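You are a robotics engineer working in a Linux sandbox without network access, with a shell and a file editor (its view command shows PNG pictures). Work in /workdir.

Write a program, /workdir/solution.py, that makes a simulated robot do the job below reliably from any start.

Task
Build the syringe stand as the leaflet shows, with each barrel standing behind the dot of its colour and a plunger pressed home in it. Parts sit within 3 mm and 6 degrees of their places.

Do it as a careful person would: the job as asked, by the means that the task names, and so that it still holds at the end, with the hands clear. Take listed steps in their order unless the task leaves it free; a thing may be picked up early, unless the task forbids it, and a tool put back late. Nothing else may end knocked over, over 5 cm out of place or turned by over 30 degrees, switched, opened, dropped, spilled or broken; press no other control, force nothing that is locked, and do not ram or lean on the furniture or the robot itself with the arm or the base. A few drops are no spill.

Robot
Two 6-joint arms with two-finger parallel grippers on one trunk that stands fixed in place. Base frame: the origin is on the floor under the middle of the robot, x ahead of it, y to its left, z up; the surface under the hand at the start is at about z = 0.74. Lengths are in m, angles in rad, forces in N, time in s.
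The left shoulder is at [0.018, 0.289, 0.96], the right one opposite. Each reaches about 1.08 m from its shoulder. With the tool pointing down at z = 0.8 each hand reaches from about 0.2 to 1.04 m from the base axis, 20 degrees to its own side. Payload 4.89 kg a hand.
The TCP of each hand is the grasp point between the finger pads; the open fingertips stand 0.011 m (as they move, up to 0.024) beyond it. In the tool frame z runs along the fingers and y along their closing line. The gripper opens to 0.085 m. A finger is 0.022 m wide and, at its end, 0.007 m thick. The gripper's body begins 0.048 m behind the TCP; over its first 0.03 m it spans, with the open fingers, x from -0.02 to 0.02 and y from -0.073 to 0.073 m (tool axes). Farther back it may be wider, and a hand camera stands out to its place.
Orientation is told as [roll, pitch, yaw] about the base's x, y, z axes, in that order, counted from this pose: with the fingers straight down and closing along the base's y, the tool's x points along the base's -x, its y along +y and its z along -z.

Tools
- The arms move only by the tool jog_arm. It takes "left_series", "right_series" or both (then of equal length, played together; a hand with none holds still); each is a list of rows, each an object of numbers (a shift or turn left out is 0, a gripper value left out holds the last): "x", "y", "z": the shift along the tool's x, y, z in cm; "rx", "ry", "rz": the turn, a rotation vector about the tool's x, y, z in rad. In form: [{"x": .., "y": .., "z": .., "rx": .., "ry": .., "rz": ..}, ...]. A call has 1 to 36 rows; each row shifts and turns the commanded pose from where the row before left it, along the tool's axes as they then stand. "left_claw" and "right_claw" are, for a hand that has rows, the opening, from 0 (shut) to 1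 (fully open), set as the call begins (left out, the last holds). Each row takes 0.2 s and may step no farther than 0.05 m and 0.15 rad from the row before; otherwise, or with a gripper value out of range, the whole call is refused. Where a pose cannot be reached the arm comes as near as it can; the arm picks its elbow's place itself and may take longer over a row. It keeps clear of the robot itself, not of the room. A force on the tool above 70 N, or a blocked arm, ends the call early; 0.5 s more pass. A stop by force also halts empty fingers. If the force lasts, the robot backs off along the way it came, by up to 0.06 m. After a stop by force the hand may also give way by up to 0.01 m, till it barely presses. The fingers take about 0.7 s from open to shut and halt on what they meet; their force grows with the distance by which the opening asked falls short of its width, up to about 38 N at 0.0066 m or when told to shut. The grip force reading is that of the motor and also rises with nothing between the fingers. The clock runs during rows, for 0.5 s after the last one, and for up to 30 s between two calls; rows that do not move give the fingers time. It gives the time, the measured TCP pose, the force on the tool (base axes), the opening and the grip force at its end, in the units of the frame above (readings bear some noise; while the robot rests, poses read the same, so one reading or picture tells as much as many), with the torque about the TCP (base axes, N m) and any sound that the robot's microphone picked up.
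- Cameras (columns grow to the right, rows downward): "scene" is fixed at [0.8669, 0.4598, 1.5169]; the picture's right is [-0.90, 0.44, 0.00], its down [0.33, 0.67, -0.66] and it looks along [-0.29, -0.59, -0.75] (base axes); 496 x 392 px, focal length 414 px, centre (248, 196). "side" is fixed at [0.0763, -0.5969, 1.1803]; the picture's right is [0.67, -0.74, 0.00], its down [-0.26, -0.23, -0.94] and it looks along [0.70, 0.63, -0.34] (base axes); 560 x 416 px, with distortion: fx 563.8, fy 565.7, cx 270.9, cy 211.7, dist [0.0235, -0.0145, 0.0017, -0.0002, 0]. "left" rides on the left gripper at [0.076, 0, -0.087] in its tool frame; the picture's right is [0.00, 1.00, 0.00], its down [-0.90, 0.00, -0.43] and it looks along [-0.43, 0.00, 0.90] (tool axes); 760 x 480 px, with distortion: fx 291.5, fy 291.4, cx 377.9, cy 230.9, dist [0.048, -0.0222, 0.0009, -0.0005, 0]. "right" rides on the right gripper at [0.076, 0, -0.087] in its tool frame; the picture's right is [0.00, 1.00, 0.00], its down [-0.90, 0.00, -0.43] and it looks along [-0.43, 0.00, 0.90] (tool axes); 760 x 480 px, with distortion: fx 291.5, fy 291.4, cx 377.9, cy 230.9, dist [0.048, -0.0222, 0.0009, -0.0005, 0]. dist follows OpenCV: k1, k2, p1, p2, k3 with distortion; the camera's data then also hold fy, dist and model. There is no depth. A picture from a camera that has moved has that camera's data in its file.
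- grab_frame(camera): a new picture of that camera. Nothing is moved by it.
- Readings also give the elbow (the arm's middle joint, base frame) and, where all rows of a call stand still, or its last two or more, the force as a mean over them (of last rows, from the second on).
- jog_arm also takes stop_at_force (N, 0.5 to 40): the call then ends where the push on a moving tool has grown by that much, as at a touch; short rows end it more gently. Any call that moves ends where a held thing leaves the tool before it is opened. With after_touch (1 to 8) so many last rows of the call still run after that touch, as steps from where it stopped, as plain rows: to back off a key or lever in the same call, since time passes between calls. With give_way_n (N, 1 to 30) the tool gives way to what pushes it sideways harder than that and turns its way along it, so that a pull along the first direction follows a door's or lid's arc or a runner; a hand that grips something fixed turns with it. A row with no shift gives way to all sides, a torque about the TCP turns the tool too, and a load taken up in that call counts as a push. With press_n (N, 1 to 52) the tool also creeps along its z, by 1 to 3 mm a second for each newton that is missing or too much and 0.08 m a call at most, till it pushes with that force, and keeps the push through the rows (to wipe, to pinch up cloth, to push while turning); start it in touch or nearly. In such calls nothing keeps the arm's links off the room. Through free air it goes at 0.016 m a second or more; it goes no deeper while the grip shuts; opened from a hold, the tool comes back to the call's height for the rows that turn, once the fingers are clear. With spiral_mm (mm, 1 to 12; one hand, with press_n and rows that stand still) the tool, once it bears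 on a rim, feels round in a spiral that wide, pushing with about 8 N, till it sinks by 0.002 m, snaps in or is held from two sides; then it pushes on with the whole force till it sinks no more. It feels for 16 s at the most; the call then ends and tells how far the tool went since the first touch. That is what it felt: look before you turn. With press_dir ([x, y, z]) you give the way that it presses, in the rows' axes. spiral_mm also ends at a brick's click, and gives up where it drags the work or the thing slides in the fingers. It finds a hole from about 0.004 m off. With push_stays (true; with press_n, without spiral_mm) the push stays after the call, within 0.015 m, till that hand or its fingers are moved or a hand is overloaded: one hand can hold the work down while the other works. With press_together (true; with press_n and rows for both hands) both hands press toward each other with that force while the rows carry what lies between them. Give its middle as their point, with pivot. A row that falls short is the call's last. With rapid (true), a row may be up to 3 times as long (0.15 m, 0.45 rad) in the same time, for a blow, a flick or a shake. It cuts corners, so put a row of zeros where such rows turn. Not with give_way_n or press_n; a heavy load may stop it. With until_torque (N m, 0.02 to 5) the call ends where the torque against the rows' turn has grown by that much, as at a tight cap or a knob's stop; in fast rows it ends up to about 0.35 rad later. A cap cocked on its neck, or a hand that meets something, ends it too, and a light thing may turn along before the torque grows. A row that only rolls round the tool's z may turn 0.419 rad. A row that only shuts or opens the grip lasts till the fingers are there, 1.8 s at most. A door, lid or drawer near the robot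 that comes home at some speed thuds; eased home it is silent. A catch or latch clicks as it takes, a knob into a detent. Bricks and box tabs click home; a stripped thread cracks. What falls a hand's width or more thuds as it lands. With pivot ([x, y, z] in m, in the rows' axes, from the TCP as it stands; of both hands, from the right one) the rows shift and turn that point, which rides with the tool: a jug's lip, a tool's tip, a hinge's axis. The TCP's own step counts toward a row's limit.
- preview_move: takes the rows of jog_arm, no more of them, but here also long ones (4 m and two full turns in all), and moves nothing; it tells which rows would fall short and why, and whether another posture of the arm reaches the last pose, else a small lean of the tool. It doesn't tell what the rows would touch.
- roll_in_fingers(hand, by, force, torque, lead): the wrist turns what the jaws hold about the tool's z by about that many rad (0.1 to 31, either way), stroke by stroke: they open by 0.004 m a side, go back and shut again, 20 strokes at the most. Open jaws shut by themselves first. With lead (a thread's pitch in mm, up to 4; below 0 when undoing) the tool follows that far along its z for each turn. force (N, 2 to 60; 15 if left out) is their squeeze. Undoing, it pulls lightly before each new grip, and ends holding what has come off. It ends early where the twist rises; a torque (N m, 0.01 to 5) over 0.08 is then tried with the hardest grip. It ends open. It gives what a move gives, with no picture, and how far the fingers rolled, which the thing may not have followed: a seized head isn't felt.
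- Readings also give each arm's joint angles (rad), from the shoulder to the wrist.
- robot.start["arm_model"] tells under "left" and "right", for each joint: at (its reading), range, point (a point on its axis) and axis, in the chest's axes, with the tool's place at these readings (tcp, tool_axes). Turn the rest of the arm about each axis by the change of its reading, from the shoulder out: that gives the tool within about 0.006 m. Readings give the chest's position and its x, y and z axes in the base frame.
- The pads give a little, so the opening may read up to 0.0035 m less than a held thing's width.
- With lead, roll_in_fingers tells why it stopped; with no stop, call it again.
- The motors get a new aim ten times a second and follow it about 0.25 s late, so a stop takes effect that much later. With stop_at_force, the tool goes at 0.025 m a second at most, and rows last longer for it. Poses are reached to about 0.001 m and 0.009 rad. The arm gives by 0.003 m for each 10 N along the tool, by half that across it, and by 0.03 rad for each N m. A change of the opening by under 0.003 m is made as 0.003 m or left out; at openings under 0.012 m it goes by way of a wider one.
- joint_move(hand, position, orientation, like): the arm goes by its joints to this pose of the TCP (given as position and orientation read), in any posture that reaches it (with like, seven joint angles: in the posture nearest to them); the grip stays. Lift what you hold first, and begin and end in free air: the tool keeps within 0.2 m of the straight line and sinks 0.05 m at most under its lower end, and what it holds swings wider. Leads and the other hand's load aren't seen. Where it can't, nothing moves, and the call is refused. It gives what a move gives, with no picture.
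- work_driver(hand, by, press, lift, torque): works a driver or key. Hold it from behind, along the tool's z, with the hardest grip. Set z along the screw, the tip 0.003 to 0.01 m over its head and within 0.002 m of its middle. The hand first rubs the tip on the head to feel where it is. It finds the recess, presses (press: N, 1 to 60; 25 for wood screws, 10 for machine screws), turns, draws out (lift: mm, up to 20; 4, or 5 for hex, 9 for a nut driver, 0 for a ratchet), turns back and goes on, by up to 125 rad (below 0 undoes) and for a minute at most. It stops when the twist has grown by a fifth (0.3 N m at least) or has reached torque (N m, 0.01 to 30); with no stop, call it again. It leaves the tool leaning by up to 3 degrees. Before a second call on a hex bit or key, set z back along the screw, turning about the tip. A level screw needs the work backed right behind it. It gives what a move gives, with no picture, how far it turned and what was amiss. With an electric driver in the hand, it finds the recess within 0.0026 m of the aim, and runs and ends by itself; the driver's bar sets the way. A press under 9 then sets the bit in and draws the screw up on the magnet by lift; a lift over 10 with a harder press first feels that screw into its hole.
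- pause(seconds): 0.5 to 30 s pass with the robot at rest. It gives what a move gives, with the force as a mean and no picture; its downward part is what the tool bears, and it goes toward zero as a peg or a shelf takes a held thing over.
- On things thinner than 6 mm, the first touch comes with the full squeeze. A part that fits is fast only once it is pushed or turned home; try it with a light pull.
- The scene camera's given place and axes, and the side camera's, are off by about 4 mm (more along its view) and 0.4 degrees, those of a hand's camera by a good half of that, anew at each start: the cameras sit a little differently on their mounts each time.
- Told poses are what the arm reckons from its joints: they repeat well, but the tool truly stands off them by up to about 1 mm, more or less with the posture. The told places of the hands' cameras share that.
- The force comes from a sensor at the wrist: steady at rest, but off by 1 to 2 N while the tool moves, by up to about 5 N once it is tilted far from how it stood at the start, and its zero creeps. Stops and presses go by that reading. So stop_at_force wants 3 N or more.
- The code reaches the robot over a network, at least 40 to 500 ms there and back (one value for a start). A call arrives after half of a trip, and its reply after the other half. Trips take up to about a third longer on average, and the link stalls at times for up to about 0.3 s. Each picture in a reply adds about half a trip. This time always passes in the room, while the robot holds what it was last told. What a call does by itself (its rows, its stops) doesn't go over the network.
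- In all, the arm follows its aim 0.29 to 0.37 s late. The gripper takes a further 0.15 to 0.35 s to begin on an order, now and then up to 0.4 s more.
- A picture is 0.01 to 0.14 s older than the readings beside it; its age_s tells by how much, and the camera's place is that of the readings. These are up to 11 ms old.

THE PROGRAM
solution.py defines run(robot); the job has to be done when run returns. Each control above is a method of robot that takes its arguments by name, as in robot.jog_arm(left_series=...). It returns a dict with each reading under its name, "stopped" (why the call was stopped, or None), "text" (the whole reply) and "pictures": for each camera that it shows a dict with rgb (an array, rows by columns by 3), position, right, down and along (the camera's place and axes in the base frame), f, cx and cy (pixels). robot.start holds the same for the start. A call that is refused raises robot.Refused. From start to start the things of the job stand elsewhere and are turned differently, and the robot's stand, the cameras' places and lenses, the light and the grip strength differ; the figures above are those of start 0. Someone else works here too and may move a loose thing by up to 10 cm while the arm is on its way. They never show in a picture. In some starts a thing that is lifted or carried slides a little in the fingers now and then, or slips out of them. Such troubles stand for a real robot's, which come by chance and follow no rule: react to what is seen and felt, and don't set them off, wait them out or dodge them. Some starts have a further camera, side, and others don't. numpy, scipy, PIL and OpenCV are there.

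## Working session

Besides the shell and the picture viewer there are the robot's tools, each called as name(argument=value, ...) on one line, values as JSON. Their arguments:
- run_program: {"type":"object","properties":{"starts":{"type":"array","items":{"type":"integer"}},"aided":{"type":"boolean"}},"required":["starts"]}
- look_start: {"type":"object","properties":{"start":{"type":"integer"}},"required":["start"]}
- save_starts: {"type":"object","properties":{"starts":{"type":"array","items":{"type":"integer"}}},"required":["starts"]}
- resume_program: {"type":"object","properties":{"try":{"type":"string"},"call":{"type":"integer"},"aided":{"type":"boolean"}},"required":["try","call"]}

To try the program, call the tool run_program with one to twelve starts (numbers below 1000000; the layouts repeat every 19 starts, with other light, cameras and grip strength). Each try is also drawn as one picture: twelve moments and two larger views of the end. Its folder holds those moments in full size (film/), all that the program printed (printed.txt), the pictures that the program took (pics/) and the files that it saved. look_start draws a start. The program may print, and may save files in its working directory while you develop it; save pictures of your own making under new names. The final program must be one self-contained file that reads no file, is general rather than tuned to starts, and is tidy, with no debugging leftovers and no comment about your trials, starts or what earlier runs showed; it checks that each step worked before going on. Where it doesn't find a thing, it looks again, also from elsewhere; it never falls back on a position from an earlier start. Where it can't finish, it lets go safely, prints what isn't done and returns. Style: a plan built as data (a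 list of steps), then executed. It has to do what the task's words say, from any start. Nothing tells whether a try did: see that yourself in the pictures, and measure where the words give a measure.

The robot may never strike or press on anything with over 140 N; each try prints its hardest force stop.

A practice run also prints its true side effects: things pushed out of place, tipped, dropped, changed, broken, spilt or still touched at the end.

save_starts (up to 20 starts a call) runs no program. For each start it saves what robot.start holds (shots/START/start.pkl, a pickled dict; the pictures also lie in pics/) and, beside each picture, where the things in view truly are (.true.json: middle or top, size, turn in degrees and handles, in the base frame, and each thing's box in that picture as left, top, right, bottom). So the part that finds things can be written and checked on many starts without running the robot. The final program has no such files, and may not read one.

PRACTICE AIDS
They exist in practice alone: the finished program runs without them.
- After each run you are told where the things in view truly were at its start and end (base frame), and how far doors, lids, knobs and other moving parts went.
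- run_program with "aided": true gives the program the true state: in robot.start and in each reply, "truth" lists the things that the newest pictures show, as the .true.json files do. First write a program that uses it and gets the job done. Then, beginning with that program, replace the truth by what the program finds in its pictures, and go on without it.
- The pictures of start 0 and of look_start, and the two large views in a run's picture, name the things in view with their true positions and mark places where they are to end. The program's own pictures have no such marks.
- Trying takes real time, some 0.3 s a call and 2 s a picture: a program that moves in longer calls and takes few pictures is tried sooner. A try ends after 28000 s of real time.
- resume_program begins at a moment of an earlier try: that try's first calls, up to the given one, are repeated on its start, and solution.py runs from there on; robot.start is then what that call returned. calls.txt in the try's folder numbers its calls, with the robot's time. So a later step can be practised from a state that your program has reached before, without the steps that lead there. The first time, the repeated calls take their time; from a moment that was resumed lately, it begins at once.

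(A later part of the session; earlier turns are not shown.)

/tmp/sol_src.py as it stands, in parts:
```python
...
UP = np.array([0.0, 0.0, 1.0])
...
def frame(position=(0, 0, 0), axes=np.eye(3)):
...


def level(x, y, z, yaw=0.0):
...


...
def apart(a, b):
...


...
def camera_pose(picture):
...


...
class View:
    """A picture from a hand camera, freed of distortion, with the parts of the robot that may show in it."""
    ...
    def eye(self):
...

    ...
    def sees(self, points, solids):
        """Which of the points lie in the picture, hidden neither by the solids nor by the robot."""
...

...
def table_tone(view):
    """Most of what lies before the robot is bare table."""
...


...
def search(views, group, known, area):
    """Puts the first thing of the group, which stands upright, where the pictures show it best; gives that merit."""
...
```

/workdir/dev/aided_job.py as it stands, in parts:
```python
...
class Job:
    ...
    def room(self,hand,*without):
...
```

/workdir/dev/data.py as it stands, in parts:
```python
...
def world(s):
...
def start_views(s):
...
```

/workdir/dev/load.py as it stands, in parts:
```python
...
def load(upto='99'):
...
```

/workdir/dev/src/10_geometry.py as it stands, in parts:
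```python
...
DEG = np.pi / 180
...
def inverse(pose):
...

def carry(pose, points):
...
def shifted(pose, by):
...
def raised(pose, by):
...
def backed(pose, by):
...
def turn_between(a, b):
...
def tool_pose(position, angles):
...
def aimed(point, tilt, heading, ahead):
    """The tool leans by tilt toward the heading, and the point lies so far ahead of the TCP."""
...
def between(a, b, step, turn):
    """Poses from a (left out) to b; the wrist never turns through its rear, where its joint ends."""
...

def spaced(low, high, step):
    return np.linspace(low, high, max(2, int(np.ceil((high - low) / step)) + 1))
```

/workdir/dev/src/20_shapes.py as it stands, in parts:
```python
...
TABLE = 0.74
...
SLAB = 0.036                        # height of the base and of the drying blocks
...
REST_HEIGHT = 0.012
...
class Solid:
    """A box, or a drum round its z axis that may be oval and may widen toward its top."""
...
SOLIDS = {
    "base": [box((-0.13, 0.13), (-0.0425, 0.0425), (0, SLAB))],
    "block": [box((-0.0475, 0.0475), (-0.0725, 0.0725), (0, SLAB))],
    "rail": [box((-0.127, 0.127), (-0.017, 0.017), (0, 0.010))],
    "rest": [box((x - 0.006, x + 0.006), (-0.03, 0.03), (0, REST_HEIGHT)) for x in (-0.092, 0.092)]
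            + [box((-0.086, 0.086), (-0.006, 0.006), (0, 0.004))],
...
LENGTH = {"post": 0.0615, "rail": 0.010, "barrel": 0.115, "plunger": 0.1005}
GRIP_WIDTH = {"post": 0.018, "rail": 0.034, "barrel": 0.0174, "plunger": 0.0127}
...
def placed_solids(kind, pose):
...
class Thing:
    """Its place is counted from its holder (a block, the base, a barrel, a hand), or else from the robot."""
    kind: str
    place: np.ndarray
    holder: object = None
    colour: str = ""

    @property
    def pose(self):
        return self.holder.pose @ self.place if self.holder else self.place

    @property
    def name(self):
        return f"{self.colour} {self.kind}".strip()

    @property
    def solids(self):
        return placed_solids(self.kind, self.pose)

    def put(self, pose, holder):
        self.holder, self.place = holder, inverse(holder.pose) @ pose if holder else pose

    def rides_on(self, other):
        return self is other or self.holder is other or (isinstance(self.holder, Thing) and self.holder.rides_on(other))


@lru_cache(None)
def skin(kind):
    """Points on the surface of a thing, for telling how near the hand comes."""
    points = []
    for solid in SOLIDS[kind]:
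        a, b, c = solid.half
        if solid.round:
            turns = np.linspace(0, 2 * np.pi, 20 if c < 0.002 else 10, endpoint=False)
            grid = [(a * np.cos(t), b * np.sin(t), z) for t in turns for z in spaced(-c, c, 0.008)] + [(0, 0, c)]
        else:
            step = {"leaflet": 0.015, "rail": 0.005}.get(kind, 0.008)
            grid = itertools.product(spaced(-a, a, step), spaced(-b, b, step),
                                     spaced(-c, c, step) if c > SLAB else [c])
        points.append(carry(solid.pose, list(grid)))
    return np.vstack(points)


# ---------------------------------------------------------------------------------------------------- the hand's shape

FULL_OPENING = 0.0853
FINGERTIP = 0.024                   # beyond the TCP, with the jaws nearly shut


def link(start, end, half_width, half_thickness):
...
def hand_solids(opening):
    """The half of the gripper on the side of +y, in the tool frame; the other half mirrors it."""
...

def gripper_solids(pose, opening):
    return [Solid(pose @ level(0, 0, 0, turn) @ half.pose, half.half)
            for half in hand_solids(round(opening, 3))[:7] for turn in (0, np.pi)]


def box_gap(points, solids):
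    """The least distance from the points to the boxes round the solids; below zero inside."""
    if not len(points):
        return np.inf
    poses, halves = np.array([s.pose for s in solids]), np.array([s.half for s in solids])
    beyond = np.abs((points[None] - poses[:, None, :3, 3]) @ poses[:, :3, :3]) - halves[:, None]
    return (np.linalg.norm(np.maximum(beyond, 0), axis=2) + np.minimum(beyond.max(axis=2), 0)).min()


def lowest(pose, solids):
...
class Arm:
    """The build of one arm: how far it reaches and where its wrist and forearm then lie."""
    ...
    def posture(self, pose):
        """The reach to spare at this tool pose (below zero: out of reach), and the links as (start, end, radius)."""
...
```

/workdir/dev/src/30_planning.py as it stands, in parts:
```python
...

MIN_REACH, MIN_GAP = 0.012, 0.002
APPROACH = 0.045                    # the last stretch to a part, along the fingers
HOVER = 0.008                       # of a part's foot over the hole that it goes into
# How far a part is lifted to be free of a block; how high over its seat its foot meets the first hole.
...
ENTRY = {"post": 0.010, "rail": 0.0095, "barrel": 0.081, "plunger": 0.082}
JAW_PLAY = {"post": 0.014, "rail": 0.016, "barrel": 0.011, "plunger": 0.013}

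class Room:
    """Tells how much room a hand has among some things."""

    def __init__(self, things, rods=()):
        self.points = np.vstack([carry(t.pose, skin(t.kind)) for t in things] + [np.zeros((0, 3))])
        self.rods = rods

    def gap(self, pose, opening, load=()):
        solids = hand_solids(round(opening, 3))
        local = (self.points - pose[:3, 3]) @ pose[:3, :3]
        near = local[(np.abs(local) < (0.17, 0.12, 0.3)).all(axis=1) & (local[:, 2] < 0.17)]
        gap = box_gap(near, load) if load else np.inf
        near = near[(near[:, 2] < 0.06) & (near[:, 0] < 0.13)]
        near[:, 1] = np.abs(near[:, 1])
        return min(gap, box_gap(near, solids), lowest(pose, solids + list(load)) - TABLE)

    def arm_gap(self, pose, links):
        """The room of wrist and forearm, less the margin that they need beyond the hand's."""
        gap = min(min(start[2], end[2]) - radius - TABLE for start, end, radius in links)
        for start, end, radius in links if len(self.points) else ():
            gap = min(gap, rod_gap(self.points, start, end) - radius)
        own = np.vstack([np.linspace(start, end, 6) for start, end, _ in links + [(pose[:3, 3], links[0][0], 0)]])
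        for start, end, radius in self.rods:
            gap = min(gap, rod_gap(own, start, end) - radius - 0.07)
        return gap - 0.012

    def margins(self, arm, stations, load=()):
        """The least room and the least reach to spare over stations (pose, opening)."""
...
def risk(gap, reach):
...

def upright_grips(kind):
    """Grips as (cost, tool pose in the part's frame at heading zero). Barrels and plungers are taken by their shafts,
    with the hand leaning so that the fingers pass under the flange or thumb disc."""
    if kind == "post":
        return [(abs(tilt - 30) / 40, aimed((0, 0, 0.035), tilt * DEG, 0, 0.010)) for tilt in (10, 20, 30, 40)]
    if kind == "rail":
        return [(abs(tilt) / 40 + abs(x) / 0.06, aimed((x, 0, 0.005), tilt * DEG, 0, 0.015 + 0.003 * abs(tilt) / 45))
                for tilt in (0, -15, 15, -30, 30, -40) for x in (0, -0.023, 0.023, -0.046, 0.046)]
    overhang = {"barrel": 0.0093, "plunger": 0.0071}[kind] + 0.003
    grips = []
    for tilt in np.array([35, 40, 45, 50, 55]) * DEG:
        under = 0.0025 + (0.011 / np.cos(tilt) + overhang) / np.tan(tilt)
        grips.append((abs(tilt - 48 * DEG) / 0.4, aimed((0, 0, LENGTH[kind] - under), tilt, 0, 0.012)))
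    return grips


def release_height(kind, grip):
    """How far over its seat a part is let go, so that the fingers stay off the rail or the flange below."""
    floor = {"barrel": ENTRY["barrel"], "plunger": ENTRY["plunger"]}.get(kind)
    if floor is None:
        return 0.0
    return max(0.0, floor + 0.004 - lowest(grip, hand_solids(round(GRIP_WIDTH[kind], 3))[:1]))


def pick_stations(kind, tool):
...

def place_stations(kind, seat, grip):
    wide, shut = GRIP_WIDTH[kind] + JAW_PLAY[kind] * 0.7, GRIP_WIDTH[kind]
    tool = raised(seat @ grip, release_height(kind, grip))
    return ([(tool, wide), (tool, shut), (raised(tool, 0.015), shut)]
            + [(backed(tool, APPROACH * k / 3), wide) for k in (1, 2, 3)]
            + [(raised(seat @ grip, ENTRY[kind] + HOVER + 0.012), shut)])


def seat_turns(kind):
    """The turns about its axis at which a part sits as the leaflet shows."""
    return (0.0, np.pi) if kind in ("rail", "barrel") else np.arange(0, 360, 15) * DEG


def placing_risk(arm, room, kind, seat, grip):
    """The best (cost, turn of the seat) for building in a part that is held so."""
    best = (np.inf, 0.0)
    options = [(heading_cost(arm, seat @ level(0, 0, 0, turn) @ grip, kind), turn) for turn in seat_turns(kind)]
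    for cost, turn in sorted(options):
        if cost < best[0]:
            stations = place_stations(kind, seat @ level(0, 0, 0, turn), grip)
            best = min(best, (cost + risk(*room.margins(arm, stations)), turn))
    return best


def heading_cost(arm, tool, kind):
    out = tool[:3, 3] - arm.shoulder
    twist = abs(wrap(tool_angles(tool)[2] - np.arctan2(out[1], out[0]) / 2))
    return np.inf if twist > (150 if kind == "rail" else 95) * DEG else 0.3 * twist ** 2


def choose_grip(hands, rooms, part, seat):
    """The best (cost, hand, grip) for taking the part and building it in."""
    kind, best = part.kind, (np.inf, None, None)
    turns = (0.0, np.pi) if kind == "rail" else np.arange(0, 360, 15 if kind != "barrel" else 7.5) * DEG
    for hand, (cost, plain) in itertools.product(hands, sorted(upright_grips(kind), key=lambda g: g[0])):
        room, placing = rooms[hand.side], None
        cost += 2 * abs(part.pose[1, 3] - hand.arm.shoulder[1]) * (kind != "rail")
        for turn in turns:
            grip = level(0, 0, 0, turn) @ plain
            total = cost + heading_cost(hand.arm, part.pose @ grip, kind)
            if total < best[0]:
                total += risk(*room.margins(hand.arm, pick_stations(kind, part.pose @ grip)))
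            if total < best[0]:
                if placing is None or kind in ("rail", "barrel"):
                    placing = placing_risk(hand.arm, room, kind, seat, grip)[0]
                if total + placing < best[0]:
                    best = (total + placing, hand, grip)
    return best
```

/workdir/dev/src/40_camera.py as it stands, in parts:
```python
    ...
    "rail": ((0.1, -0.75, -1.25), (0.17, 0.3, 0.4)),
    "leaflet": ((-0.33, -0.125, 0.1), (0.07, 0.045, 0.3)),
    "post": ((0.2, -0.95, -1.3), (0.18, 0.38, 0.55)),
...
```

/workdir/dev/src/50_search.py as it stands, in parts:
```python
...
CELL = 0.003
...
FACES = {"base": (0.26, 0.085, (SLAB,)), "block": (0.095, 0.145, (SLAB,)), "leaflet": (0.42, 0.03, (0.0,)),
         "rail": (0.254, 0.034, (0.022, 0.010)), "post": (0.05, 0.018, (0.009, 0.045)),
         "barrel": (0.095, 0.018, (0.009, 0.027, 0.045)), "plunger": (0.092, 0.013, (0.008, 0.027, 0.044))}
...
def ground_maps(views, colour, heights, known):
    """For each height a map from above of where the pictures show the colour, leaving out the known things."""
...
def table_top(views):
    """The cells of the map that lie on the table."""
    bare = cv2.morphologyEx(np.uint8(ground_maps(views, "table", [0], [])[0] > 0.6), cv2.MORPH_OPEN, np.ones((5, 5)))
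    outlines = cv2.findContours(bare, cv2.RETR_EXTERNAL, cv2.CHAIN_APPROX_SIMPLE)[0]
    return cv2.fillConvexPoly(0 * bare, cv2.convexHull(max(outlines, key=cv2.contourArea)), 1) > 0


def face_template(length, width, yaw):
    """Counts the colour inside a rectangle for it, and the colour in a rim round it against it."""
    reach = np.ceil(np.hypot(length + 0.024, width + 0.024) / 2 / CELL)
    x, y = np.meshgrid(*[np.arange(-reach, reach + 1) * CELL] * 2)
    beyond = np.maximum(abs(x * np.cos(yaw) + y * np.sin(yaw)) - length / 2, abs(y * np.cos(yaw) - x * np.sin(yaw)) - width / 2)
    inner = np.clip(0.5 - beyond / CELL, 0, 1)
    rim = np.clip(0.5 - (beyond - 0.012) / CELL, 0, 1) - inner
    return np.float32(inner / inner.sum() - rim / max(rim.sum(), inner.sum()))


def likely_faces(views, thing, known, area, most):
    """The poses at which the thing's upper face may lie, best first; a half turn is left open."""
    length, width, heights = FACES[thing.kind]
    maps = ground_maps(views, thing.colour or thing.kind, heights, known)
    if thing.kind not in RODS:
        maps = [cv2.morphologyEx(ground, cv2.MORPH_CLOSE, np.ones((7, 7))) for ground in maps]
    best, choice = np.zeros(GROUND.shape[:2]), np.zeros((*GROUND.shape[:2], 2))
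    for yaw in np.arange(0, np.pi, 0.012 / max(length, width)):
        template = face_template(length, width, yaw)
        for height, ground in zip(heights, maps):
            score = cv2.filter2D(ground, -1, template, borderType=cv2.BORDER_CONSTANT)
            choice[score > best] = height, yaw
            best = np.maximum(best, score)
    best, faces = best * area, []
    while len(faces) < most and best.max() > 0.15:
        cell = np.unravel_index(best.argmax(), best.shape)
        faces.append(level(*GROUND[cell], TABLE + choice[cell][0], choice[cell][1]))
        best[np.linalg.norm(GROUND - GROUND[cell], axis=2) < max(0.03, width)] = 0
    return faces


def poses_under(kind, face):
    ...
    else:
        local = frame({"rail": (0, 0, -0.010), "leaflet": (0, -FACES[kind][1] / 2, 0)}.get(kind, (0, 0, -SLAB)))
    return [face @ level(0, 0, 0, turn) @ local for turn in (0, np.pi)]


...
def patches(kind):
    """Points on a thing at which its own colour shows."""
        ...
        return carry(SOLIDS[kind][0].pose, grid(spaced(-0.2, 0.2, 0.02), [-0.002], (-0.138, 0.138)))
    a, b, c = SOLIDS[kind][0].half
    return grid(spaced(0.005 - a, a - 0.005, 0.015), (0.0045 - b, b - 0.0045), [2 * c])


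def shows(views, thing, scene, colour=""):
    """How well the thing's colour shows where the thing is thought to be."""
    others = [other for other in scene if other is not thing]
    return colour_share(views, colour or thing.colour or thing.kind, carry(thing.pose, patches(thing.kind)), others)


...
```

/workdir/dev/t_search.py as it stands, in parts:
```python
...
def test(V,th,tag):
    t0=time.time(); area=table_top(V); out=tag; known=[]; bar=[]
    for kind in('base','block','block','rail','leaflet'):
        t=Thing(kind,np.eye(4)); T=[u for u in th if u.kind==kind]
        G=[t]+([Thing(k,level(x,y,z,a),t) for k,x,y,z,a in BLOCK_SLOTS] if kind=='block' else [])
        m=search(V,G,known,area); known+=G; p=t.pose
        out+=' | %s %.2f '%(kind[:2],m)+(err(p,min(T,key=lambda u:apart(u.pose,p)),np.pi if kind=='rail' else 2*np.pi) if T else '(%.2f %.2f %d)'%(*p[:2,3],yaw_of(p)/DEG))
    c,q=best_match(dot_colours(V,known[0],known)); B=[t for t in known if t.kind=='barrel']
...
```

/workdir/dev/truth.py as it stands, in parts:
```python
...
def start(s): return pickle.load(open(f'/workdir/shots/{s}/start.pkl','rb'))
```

View /workdir/view/a.png

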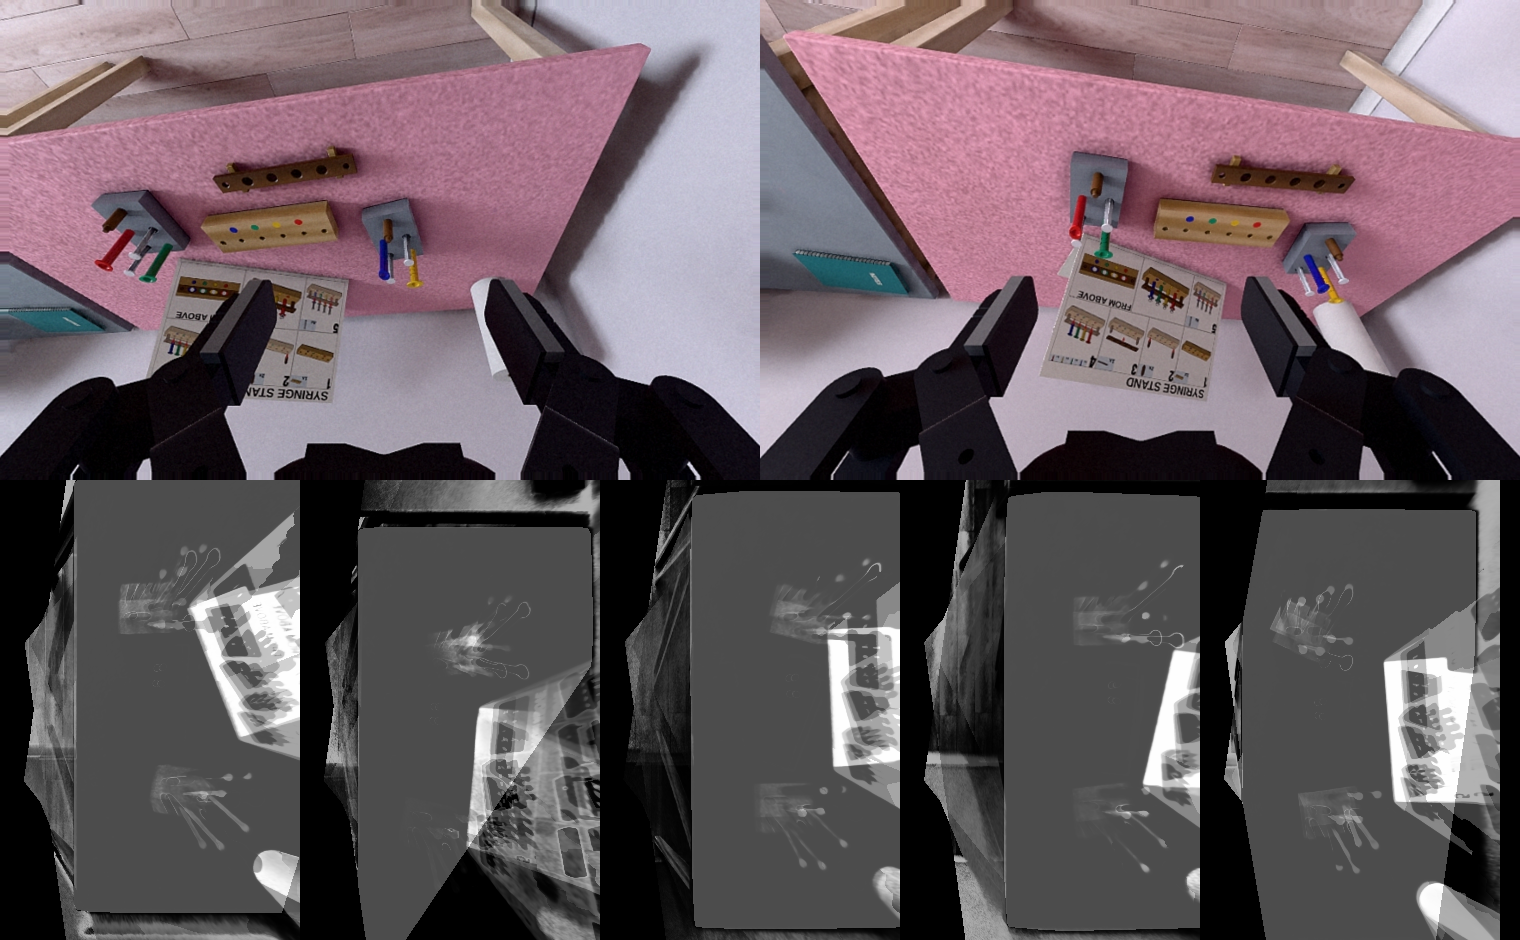

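```bash
cd /workdir/dev; python - <<'E'
p='src/50_search.py'; s=open(p).read()
old=s[s.index("def face_template"):s.index("def likely_faces")]
new='''def face_template(kind, yaw):
    """Counts the colour inside a rectangle for it, and the colour in a rim round it against it."""
    length, width, _ = FACES[kind]
    reach = np.ceil(np.hypot(length + 0.024, width + 0.024) / 2 / CELL)
    x, y = np.meshgrid(*[np.arange(-reach, reach + 1) * CELL] * 2)
    along, across = x * np.cos(yaw) + y * np.sin(yaw), x * np.sin(yaw) - y * np.cos(yaw)
    beyond = np.maximum(abs(along) - length / 2, abs(across) - width / 2)
    inner = np.clip(0.5 - beyond / CELL, 0, 1)
    rim = np.clip(0.5 - (beyond - 0.012) / CELL, 0, 1) - inner
    if kind == "leaflet":           # it rises from this strip and hides what is behind
        rim = 3 * rim * (across < 0)
    return np.float32(inner / inner.sum() - rim / max(rim.sum(), inner.sum()))


'''
s=s.replace(old,new).replace("face_template(length, width, yaw)","face_template(thing.kind, yaw)").replace("< max(0.03, width)]","< max(0.03, length / 3)]")
s=s.replace("return cv2.fillConvexPoly(0 * bare, cv2.convexHull(max(outlines, key=cv2.contourArea)), 1) > 0","return cv2.fillConvexPoly(0 * bare, cv2.convexHull(max(outlines, key=cv2.contourArea)), 1)")
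s=s.replace('"rail": (0.254, 0.034, (0.022, 0.010))','"rest": (0.254, 0.034, (REST_HEIGHT + 0.010,)), "rail": (0.254, 0.034, (0.010, 0.022, 0.046))')
s=s.replace('''        local = frame({"rail": (0, 0, -0.010), "leaflet": (0, -FACES[kind][1] / 2, 0)}.get(kind, (0, 0, -SLAB)))''',
'''        local = frame((0, -FACES[kind][1] / 2 * (kind == "leaflet"), -FACES[kind][2][0]))''')
s=s.replace('maps = ground_maps(views, thing.colour or thing.kind, heights, known)','maps = ground_maps(views, thing.tone, heights, known)').replace("colour or thing.colour or thing.kind","colour or thing.tone")
s=s.replace('''    a, b, c = SOLIDS[kind][0].half
''','''    if kind == "rest":
        return patches("rail") + REST_HEIGHT * UP
    a, b, c = SOLIDS[kind][0].half
''').replace("others = [other for other in scene if other is not thing]","others = [other for other in scene if other.tone != thing.tone or apart(other.pose, thing.pose) > 0.015]")
open(p,'w').write(s)
p='src/20_shapes.py'; s=open(p).read()
s=s.replace('''    @property
    def solids(self):''','''    @property
    def tone(self):
        """What colour it is found by; the rest is found by the rail on it."""
        return self.colour or ("rail" if self.kind == "rest" else self.kind)

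    @property
    def solids(self):''')
open(p,'w').write(s)
p='src/40_camera.py'; s=open(p).read()
s=s.replace('"leaflet": ((-0.33, -0.125, 0.1), (0.07, 0.045, 0.3))','"leaflet": ((-0.31, -0.11, 0.1), (0.07, 0.06, 0.35))')
open(p,'w').write(s)
p='t_search.py'; s=open(p).read()
s=s.replace("'rail','leaflet'","'rest','leaflet'").replace("if kind=='block' else [])","if kind=='block' else [Thing('rail',level(0,0,REST_HEIGHT),t)] if kind=='rest' else [])").replace("kind=='rail' else","kind=='rest' else")
s+='''for s in range(20,39,3): test(start_views(s),world(s),'%2d'%s)
'''
open(p,'w').write(s)
E
python t_search.py
```

```text
 4 | ba 0.62  4.8  -0.1 | bl 0.71  5.0   0.2 | bl 0.57  4.1   0.2 | re 0.56  1.9  -0.2 | le 0.63 (0.99 -0.04 -92) rygb 0.66 rgby 0.86 21.0s
 5 | ba 0.66  2.2   0.1 | bl 0.47  3.8   0.2 | bl 0.33  5.5   0.1 | re 0.49  2.0   1.3 | le 0.33 (0.81 0.20 -84) rygb 0.77 byrg 0.77 21.7s
 6 | ba 0.59  5.7  -0.2 | bl 0.67  6.1   0.5 | bl 0.59  2.2   0.5 | re 0.49  3.4   0.0 | le 0.50  5.0   0.5 rygb 0.61 byrg 0.70 20.9s
 7 | ba 0.66  3.6  -0.6 | bl 0.54  3.3  -0.5 | bl 0.54  3.4   0.3 | re 0.56  1.6   0.2 | le 0.52 (0.89 0.06 -79) rygb 0.73 byrg 0.89 22.8s
 8 | ba 0.66  4.0   0.2 | bl 0.59  3.7   0.0 | bl 0.57  3.9   0.2 | re 0.58  3.8   0.5 | le 0.51 (0.86 0.06 -93) rygb 0.83 byrg 0.62 23.0s
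 9 | ba 0.34  2.0   0.5 | bl 0.55  7.8  -0.0 | bl 0.47  5.2  -0.7 | re 0.36  3.7  -1.5 | le 0.55 (1.07 -0.10 -91) rygb 0.31 rgby 0.80 23.6s
10 | ba 0.61  3.6  -0.1 | bl 0.74  3.3   0.4 | bl 0.59  3.0   0.0 | re 0.60  3.5   0.1 | le 0.58 (0.93 -0.11 -111) rygb 0.80 byrg 0.72 22.7s
11 | ba 0.60  3.1   0.2 | bl 0.66  2.0  -0.2 | bl 0.57  3.7   0.3 | re 0.55  2.8   0.9 | le 0.55 (0.99 -0.00 -95) rygb 0.61 rgby 0.75 22.8s
12 | ba 0.61  6.8  -0.3 | bl 0.55  8.3   0.1 | bl 0.54  6.8   0.3 | re 0.67  5.9   0.0 | le 0.71 (1.07 0.02 -76) rygb 0.42 byrg 0.76 21.9s
13 | ba 0.43  1.6   0.2 | bl 0.48  4.8   0.1 | bl 0.34  2.2  -0.5 | re 0.57  2.2   0.7 | le 0.53 (1.07 0.07 -89) rygb 0.19 rgby 0.84 22.7s
20 | ba 0.25  3.8 -179.8 | bl 0.81  4.0   0.4 | bl 0.67  1.1  -0.0 | re 0.51  4.6   0.5 | le 0.60  4.5   0.4 grby 0.00 rgby 0.87 10.3s
23 | ba 0.09 52.4 178.5 | bl 0.61  3.2  -0.1 | bl 0.60  4.9   0.1 | re 0.72  5.1  -0.1 | le 0.03 (1.00 0.22 -92) ygrb 0.00 rgby 0.74 11.4s
26 | ba 0.55  3.0  -0.4 | bl 0.72  5.9   0.3 | bl 0.69  1.5  -0.4 | re 0.33  4.6   0.1 | le 0.49 (0.89 0.06 -79) rygb 0.77 rgby 0.64 11.2s
29 | ba 0.34  4.0   0.3 | bl 0.62  4.2   0.3 | bl 0.58  6.8   0.5 | re 0.63  4.1   0.1 | le 0.16 (0.86 -0.29 -112) rygb 0.00 rgby 0.71 11.5s
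32 | ba 0.42  3.9   0.1 | bl 0.69  3.3   0.2 | bl 0.52  2.6   0.2 | re 0.39  3.5   1.6 | le 0.48 (1.06 0.07 -90) rygb 0.69 rgby 0.76 11.4s
35 | ba 0.28  4.1   2.0 | bl 0.67  2.3  -0.1 | bl 0.50  2.5  -0.4 | re 0.47  4.3  -0.5 | le 0.45  2.5   0.2 rygb 0.02 rgby 0.83 11.7s
38 | ba 0.68  3.9  -0.3 | bl 0.75  4.8   0.3 | bl 0.56  3.6   0.0 | re 0.64  2.6  -0.1 | le 0.48 (0.90 -0.04 -91) rygb 0.80 rgby 0.68 10.3s
```

```bash
cd /workdir/dev
python - <<'E'
p='src/30_planning.py'; s=open(p).read()
s=s.replace('''MIN_REACH, MIN_GAP = 0.012, 0.002
''','''MIN_REACH, MIN_GAP = 0.012, 0.002
SIDE_WALLS = 0.69                   # the arms stay within this of the middle
''')
s=s.replace('''        return min(gap, box_gap(near, solids), lowest(pose, solids + list(load)) - TABLE)''',
'''        return min(gap, box_gap(near, solids), lowest(pose, solids + list(load)) - TABLE + 0.001)''')
s=s.replace('''        gap = min(min(start[2], end[2]) - radius - TABLE for start, end, radius in links)
''','''        gap = min(min(point[2] - TABLE, SIDE_WALLS - abs(point[1])) - radius for *ends, radius in links for point in ends)
''')
old=s[s.index("def upright_grips"):s.index("def release_height")]
new='''@lru_cache(None)
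def plain_grips(kind):
    """Grips as (cost, tool pose in the part's frame at heading zero), cheapest first. Barrels and plungers are taken by
    their shafts, with the hand leaning so that the fingers pass under the flange or thumb disc. The dear grips, with
    the very fingertips, are for parts that lie flat."""
    if kind == "rail":
        grips = [(cost + abs(tilt) / 40 + abs(x) / 0.06, aimed((x, 0, 0.005), tilt * DEG, 0, ahead + slope * abs(tilt)))
                 for cost, ahead, slope in ((0, 0.015, 0.00007), (2, 0.020, 0.00018))
                 for tilt in (0, -15, 15, -30, 30, -40) for x in (0, -0.023, 0.023, -0.046, 0.046)]
        return sorted(grips, key=lambda grip: grip[0])
    tilts, best, ahead = ((10, 20, 30, 40), 30, 0.010) if kind == "post" else ((35, 40, 45, 50, 55), 48, 0.012)
    options = sorted((abs(tilt - best) / 30, tilt, ahead) for tilt in tilts) + list(TIP_GRIPS)
    return [(cost, aimed((0, 0, grip_height(kind, tilt * DEG)), tilt * DEG, 0, ahead)) for cost, tilt, ahead in options]


def grip_height(kind, tilt):
    if kind == "post":
        return 0.035
    overhang = {"barrel": 0.0123, "plunger": 0.0101}[kind]
    return LENGTH[kind] - 0.0025 - (0.011 / np.cos(tilt) + overhang) / np.tan(tilt)


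'''
s=s.replace(old,new)
s=s.replace('''

class Room:''','''TIP_GRIPS = ((2.0, 65, 0.0205), (2.1, 60, 0.0215), (2.2, 70, 0.020), (2.4, 55, 0.0225))     # cost, tilt, point ahead


class Room:''')
old=s[s.index("def place_stations"):s.index("def seat_turns")]
new='''def way_out(kind, tool):
    """How the opened hand leaves a part. From a barrel it goes level, so that the flange rides down the fingers."""
    if kind != "barrel":
        return [backed(tool, APPROACH)]
    back = -tool[:3, 2] * (1, 1, 0)
    clear = shifted(tool, 0.028 * back / np.linalg.norm(back))
    return [clear, backed(clear, 0.025)]


def place_stations(kind, seat, grip):
    wide, shut = GRIP_WIDTH[kind] + JAW_PLAY[kind] * 0.7, GRIP_WIDTH[kind]
    tool = raised(seat @ grip, release_height(kind, grip))
    return ([(tool, wide), (tool, shut), (raised(tool, 0.015), shut)]
            + [(pose, wide) for pose in along([tool] + way_out(kind, tool), 0.015, 0.1)]
            + [(raised(seat @ grip, ENTRY[kind] + HOVER + 0.012), shut)])


'''
s=s.replace(old,new)
old=s[s.index("def choose_grip"):]
new='''def choose_grip(hands, room, part, seat, bound=np.inf, whim=lambda: 0):
    """The best (cost, hand, grip) under the bound for taking the part and building it in."""
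    kind, best = part.kind, (bound, None, None)
    turns = (0.0, np.pi) if kind == "rail" else np.arange(0, 360, 15 if kind != "barrel" else 7.5) * DEG
    for (cost, plain), hand in itertools.product(plain_grips(kind), hands):
        placing = None
        cost += 2 * abs(part.pose[1, 3] - hand.arm.shoulder[1]) * (kind != "rail")
        for turn in turns:
            grip = level(0, 0, 0, turn) @ plain
            total = cost + heading_cost(hand.arm, part.pose @ grip, 150 * DEG) + whim()
            if total < best[0]:
                total += risk(*room.margins(hand.arm, pick_stations(kind, part.pose @ grip)))
            if total < best[0]:
                if placing is None or kind in ("rail", "barrel"):
                    placing = placing_risk(hand.arm, room, kind, seat, grip)[0]
                if total + placing < best[0]:
                    best = (total + placing, hand, grip)
    return best
'''
s=s.replace(old,new)
s=s.replace('''    options = [(heading_cost(arm, seat @ level(0, 0, 0, turn) @ grip, kind), turn) for turn in seat_turns(kind)]''',
'''    limit = (150 if kind == "rail" else 95) * DEG
    options = [(heading_cost(arm, seat @ level(0, 0, 0, turn) @ grip, limit), turn) for turn in seat_turns(kind)]''')
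s=s.replace("def heading_cost(arm, tool, kind):","def heading_cost(arm, tool, limit):").replace('twist > (150 if kind == "rail" else 95) * DEG else','twist > limit else')
open(p,'w').write(s)

p='src/10_geometry.py'; s=open(p).read()
s=s.replace('''def spaced(''','''def along(corners, step, turn):
    return [pose for a, b in zip(corners, corners[1:]) for pose in between(a, b, step, turn)]


def spaced(''')
open(p,'w').write(s)

p='src/20_shapes.py'; s=open(p).read()
old=s[s.index("def gripper_solids"):s.index("def box_gap")]
new='''def gripper_solids(pose, opening):
    """The fingers and the palm, which the hand's own camera sees."""
    return [Solid(pose @ level(0, 0, 0, turn) @ half.pose, half.half)
            for half in hand_solids(round(opening, 3))[:7] for turn in (0, np.pi)]


def rod_solid(start, end, radius):
    axes = Rotation.align_vectors([end - start], [UP])[0].as_matrix()
    return Solid(frame((start + end) / 2, axes), np.array([radius, radius, np.linalg.norm(end - start) / 2]), True)


'''
s=s.replace(old,new)
open(p,'w').write(s)
E
cat > src/60_hand.py <<'E'
# ---------------------------------------------------------------------------------------------------- moving a hand

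class Setback(Exception):
    """Something did not go as planned; the work is taken up again from what is then seen."""


class Hand:
    """One arm with its gripper and camera. The rows of a call count from the commanded pose, so that is tracked."""

    def __init__(self, robot, side, readings):
        self.robot, self.side, self.readings = robot, side, readings
        self.sign = 1 if side == "left" else -1
        self.arm = Arm(robot.start["arm_model"][side], np.array(robot.start["chest position"]))
        self.pose = self.aim = self.told_pose()
        self.mount = inverse(self.pose) @ camera_pose(robot.start["pictures"][side])
        self.mount_error = np.eye(4)
        self.other = self.load = self.table_tone = None
        self.sounds = []

    def told_pose(self):
        return tool_pose(self.readings[self.side + "_position"], self.readings[self.side + "_orientation"])

    @property
    def opening(self):
        return self.readings[self.side + "_opening"]

    @property
    def load_solids(self):
        return placed_solids(self.load.kind, self.load.place) if self.load else []

    def rods(self, pose):
        """The whole arm at this tool pose as (start, end, radius), for the other hand to keep away from."""
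        return self.arm.posture(pose)[1] + [(pose[:3, 3], backed(pose, self.arm.tool)[:3, 3], 0.07)]

    def solids(self, pose):
        """What the other hand's camera may see of this arm."""
        neck = [(backed(pose, 0.095)[:3, 3], backed(pose, self.arm.tool + 0.05)[:3, 3], 0.045),
                (*carry(pose, [(0.03, 0, -0.115), (0.1, 0, -0.095)]), 0.02)]
        return gripper_solids(pose, self.opening) + [rod_solid(*rod) for rod in neck + self.arm.posture(pose)[1]]

    def look(self):
        picture = self.robot.grab_frame(camera=self.side)["pictures"][self.side]
        self.pose = camera_pose(picture) @ inverse(self.mount)
        view = View(picture, self, gripper_solids(self.pose, self.opening) + self.other.solids(self.other.pose))
        if self.table_tone is None:
            self.table_tone = table_tone(view)
        return view

    def follow(self, poses, opening=None, **options):
        """Plays one row for each pose; tells why the motion was stopped, if it was."""
        if opening is not None:
            options[self.side + "_claw"] = float(np.clip(opening / FULL_OPENING, 0, 1))
        for first in range(0, len(poses), 36):
            way = [self.aim] + poses[first:first + 36]
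            steps = [inverse(a) @ b for a, b in zip(way, way[1:])]
            rows = [dict(zip(("x", "y", "z", "rx", "ry", "rz"),
                             [*map(float, step[:3, 3] * 100), *map(float, Rotation.from_matrix(step[:3, :3]).as_rotvec())]))
                    for step in steps]
            reply = self.robot.jog_arm(**{self.side + "_series": rows}, **options)
            self.readings.update(reply)
            self.sounds.append(str(reply.get("heard")))
            self.pose, self.aim = self.told_pose(), way[-1]
            if reply["stopped"]:
                self.aim = nearest_on_way(way, self.pose)
                return reply["stopped"]
        return None

    def move(self, *goals, last=-UP, step=0.04):
        """Goes through free air. The arm lands most exactly after short rows, so the way ends in such along `last`."""
        way = [self.aim]
        for goal in (*goals[:-1], shifted(goals[-1], -0.006 * last)):
            way += between(way[-1], goal, step, 0.14) + [goal]
        stopped = self.follow(way[1:-1] + between(way[-1], goals[-1], 0.003, 0.14) + [goals[-1]])
        missed = apart(self.pose, self.aim) > 0.006 or turn_between(self.pose, self.aim) > 0.03
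        self.aim = frame(self.pose[:3, 3], (self.pose if turn_between(self.pose, self.aim) > 0.012 else self.aim)[:3, :3])
        if stopped or missed:
            raise Setback(f"the {self.side} hand did not get where it should: {stopped or 'it fell short'}")

    def feel(self, *goals, force, step=0.004):
        """Goes on until the push has grown by the force; tells whether it has."""
        return bool(self.follow(along([self.aim, *goals], step, 0.05), stop_at_force=force))

    def feel_round(self, force):
        """Presses what it holds downward and circles until it sinks into its hole."""
        self.follow([self.aim] * 3, press_n=force, spiral_mm=5, press_dir=[float(k) for k in -self.aim[2, :3]])
        self.aim = self.pose

    def jaws(self, opening):
        """Sets the opening and waits until the fingers are at rest."""
        self.follow([self.aim] * 4, opening)
        for _ in range(3):
            if abs(self.opening - opening) < 0.003 or self.readings[self.side + "_gripper_force"] > 12:
                break
            self.follow([self.aim] * 2, opening)


def nearest_on_way(way, pose):
    """After a stop the commanded pose lies on the way, as far along as the tool got."""
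    nearest = min([way[0]] + along(way, 0.0005, 0.01), key=lambda p: apart(p, pose) + 0.05 * turn_between(p, pose))
    return nearest if apart(nearest, pose) < 0.003 and turn_between(nearest, pose) < 0.03 else pose


E
cat xcommon.py x2.py; cat t_plan.py
```

```text
import pickle
def resumed(robot, s=0):
    st=pickle.load(open(f'/workdir/shots/{s}/start.pkl','rb'))
    class R:
        def __init__(s): s.start=st
        def __getattr__(s,k): return getattr(robot,k)
    rd=dict(robot.pause(seconds=0.5)); hs={}
    for side in('left','right'):
        h=Hand(R(),side,dict(st)); h.readings=rd; h.pose=h.aim=h.told_pose(); hs[side]=h
    return hs,rd
def show(tag,h,full=False):
    r=h.readings; print(tag,r['time'],np.round(h.pose[:3,3],4),'F',r[h.side+'_force'],'op',r[h.side+'_opening'],r['stopped'],{k:v for k,v in r.items() if not k.startswith(('left','right','chest','pictures','text','truth','time','stopped'))})
    if full: print(r['text'])
def truth_of(robot,side,name): return [(t['centre'],t['yaw'],t['tilt']) for t in robot.grab_frame(camera=side)['truth'] if name in t['name']]
def run(robot):
    hs,rd=resumed(robot,1); h=hs['right']; p0=h.aim; print(truth_of(robot,'right','post'),truth_of(robot,'right','base'))
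    b=[t for t in robot.grab_frame(camera='right')['truth'] if 'base' in t['name']][0]
    print(carry(level(*b['centre'],b['yaw']*DEG),(.112,.01,0)))
    for dx in (-2,-1,0,1,2):
        row=[]
        for dy in (-2,-1,0,1,2):
            h.move(raised(p0,.004)); h.move(shifted(p0,(dx/1e3,dy/1e3,-.004)))
            t=h.feel(raised(h.aim,-.021),force=3,step=.0015)
            e=(h.pose[:3,3]-p0[:3,3])*1e3; row.append('%5.1f %4.1f %5.1f%s'%(*e,'*' if t else ' '))
            if e[2]<-16 and dx==0 and dy==0:
                h.follow([raised(h.aim,.003)]*3); show('pull',h)
            h.follow(between(h.aim,raised(h.aim,-e[2]/1e3),.005,.1))
        print(' | '.join(row))
    print(truth_of(robot,'right','post'),truth_of(robot,'right','base'))
    d=[float(x) for x in h.aim[:3,:3].T@-UP]
    for off in ((2,2),(-3,1),(0,-4)):
        h.move(raised(p0,.004)); h.move(shifted(p0,(off[0]/1e3,off[1]/1e3,-.004)))
        h.feel(raised(h.aim,-.021),force=3,step=.0015); show('touch',h)
        h.follow([h.aim]*2,press_n=6,press_dir=d,spiral_mm=5); show('spiral',h); print([l for l in rd['text'].split('\n') if not l.startswith(('left_','right_','chest','time'))],np.round((h.pose[:3,3]-p0[:3,3])*1e3,1))
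        h.aim=h.pose; h.follow(between(h.aim,raised(h.aim,.025),.005,.1)+[raised(h.aim,.025)]); print('  resync',np.round((h.pose[:3,3]-h.aim[:3,3])*1e3,1)); h.aim=h.pose
    print(truth_of(robot,'right','post'),truth_of(robot,'right','base'))
import sys,time; sys.path.insert(0,'/workdir/dev')
from load import load; from truth import *
S=load('30'); globals().update({k:v for k,v in S.__dict__.items() if not k.startswith('__')})
class H: pass
def world(s):
    T=truth(s); th=[]
    g=lambda n:[t for t in T if t['name']==n]
    b=g('syringe stand base')[0]; base=Thing('base',level(*b['centre'][:2],TABLE,b['yaw']*DEG))
    b=g('stand rail')[0]; rail=Thing('rail',level(*b['centre'][:2],TABLE+.012,b['yaw']*DEG)); th=[base,rail,Thing('rest',raised(rail.pose,-.012))]
    for p in g('stand post'):
        yaw=p['yaw']*DEG; blk=Thing('block',level(*p['centre'][:2],TABLE,yaw)@frame((0,.052,0))); th.append(blk)
        cols=iter(('blue','yellow') if p['centre'][1]>0 else ('red','green'))
        for k,x,y,z,t in BLOCK_SLOTS: th.append(Thing(k,level(x,y,z,t),blk,next(cols) if k=='barrel' else ''))
    for b in g('syringe leaflet'): th.append(Thing('leaflet',level(*b['centre'][:2],TABLE,b['yaw']*DEG)@frame((0,-.0965,0))))
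    return th
if __name__=='__main__':
  for s in map(int,sys.argv[1:]):
    st=start(s); th=world(s); base=th[0]; hands=[]
    for side in('left','right'):
        h=H(); h.side=side; h.arm=Arm(st['arm_model'][side],np.array(st['chest position'])); hands.append(h)
    if s==0: print(vars(hands[0].arm),vars(hands[1].arm))
    of=lambda k:[t for t in th if t.kind==k]
    steps=[]
    for p in of('post'): steps.append((p,min((level(u,HOLE_ROW,SEATED['post']) for u in POST_HOLES),key=lambda L:apart(base.pose@L,p.pose))))
    steps.append((th[1],level(0,HOLE_ROW,SEATED['rail'])))
    B=of('barrel')
    for p in B[0::2]+B[1::2]: steps.append((p,level(BARREL_HOLES[COLOURS.index(p.colour)],HOLE_ROW,SEATED['barrel'])))
    P=sorted(of('plunger'),key=lambda t:(t.holder.pose[1,3],t.place[1,3])); U=sorted(BARREL_HOLES,key=lambda u:carry(base.pose,(u,0,0))[1])
    for p,u in zip(P,[U[1],U[0],U[2],U[3]]): steps.append((p,level(u,HOLE_ROW,SEATED['plunger'])))
    out=[];t0=time.time()
    for p,L in steps:
        room=Room([t for t in th if t is not p]); seat=base.pose@L
        c,h,g=choose_grip(hands,dict(left=room,right=room),p,seat)
        if h is None: out.append(p.name+' NONE')
        else:
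            _,turn=placing_risk(h.arm,room,p.kind,seat,g); s2=seat@level(0,0,0,turn)
            m1=room.margins(h.arm,pick_stations(p.kind,p.pose@g)); m2=room.margins(h.arm,place_stations(p.kind,s2,g))
            a=tool_angles(p.pose@g)/DEG
            out.append('%s%s:%s %.1f t%.0f %.0f>%.0f g%.0f/%.0f r%.0f/%.0f'%(p.colour[:1],p.kind[:2],h.side[0],c,-a[1],a[2],tool_angles(s2@g)[2]/DEG,m1[0]*1e3,m2[0]*1e3,m1[1]*1e3,m2[1]*1e3))
        p.holder,p.place=base,L
    print(s,'%.0fs'%(time.time()-t0),' | '.join(out))
```

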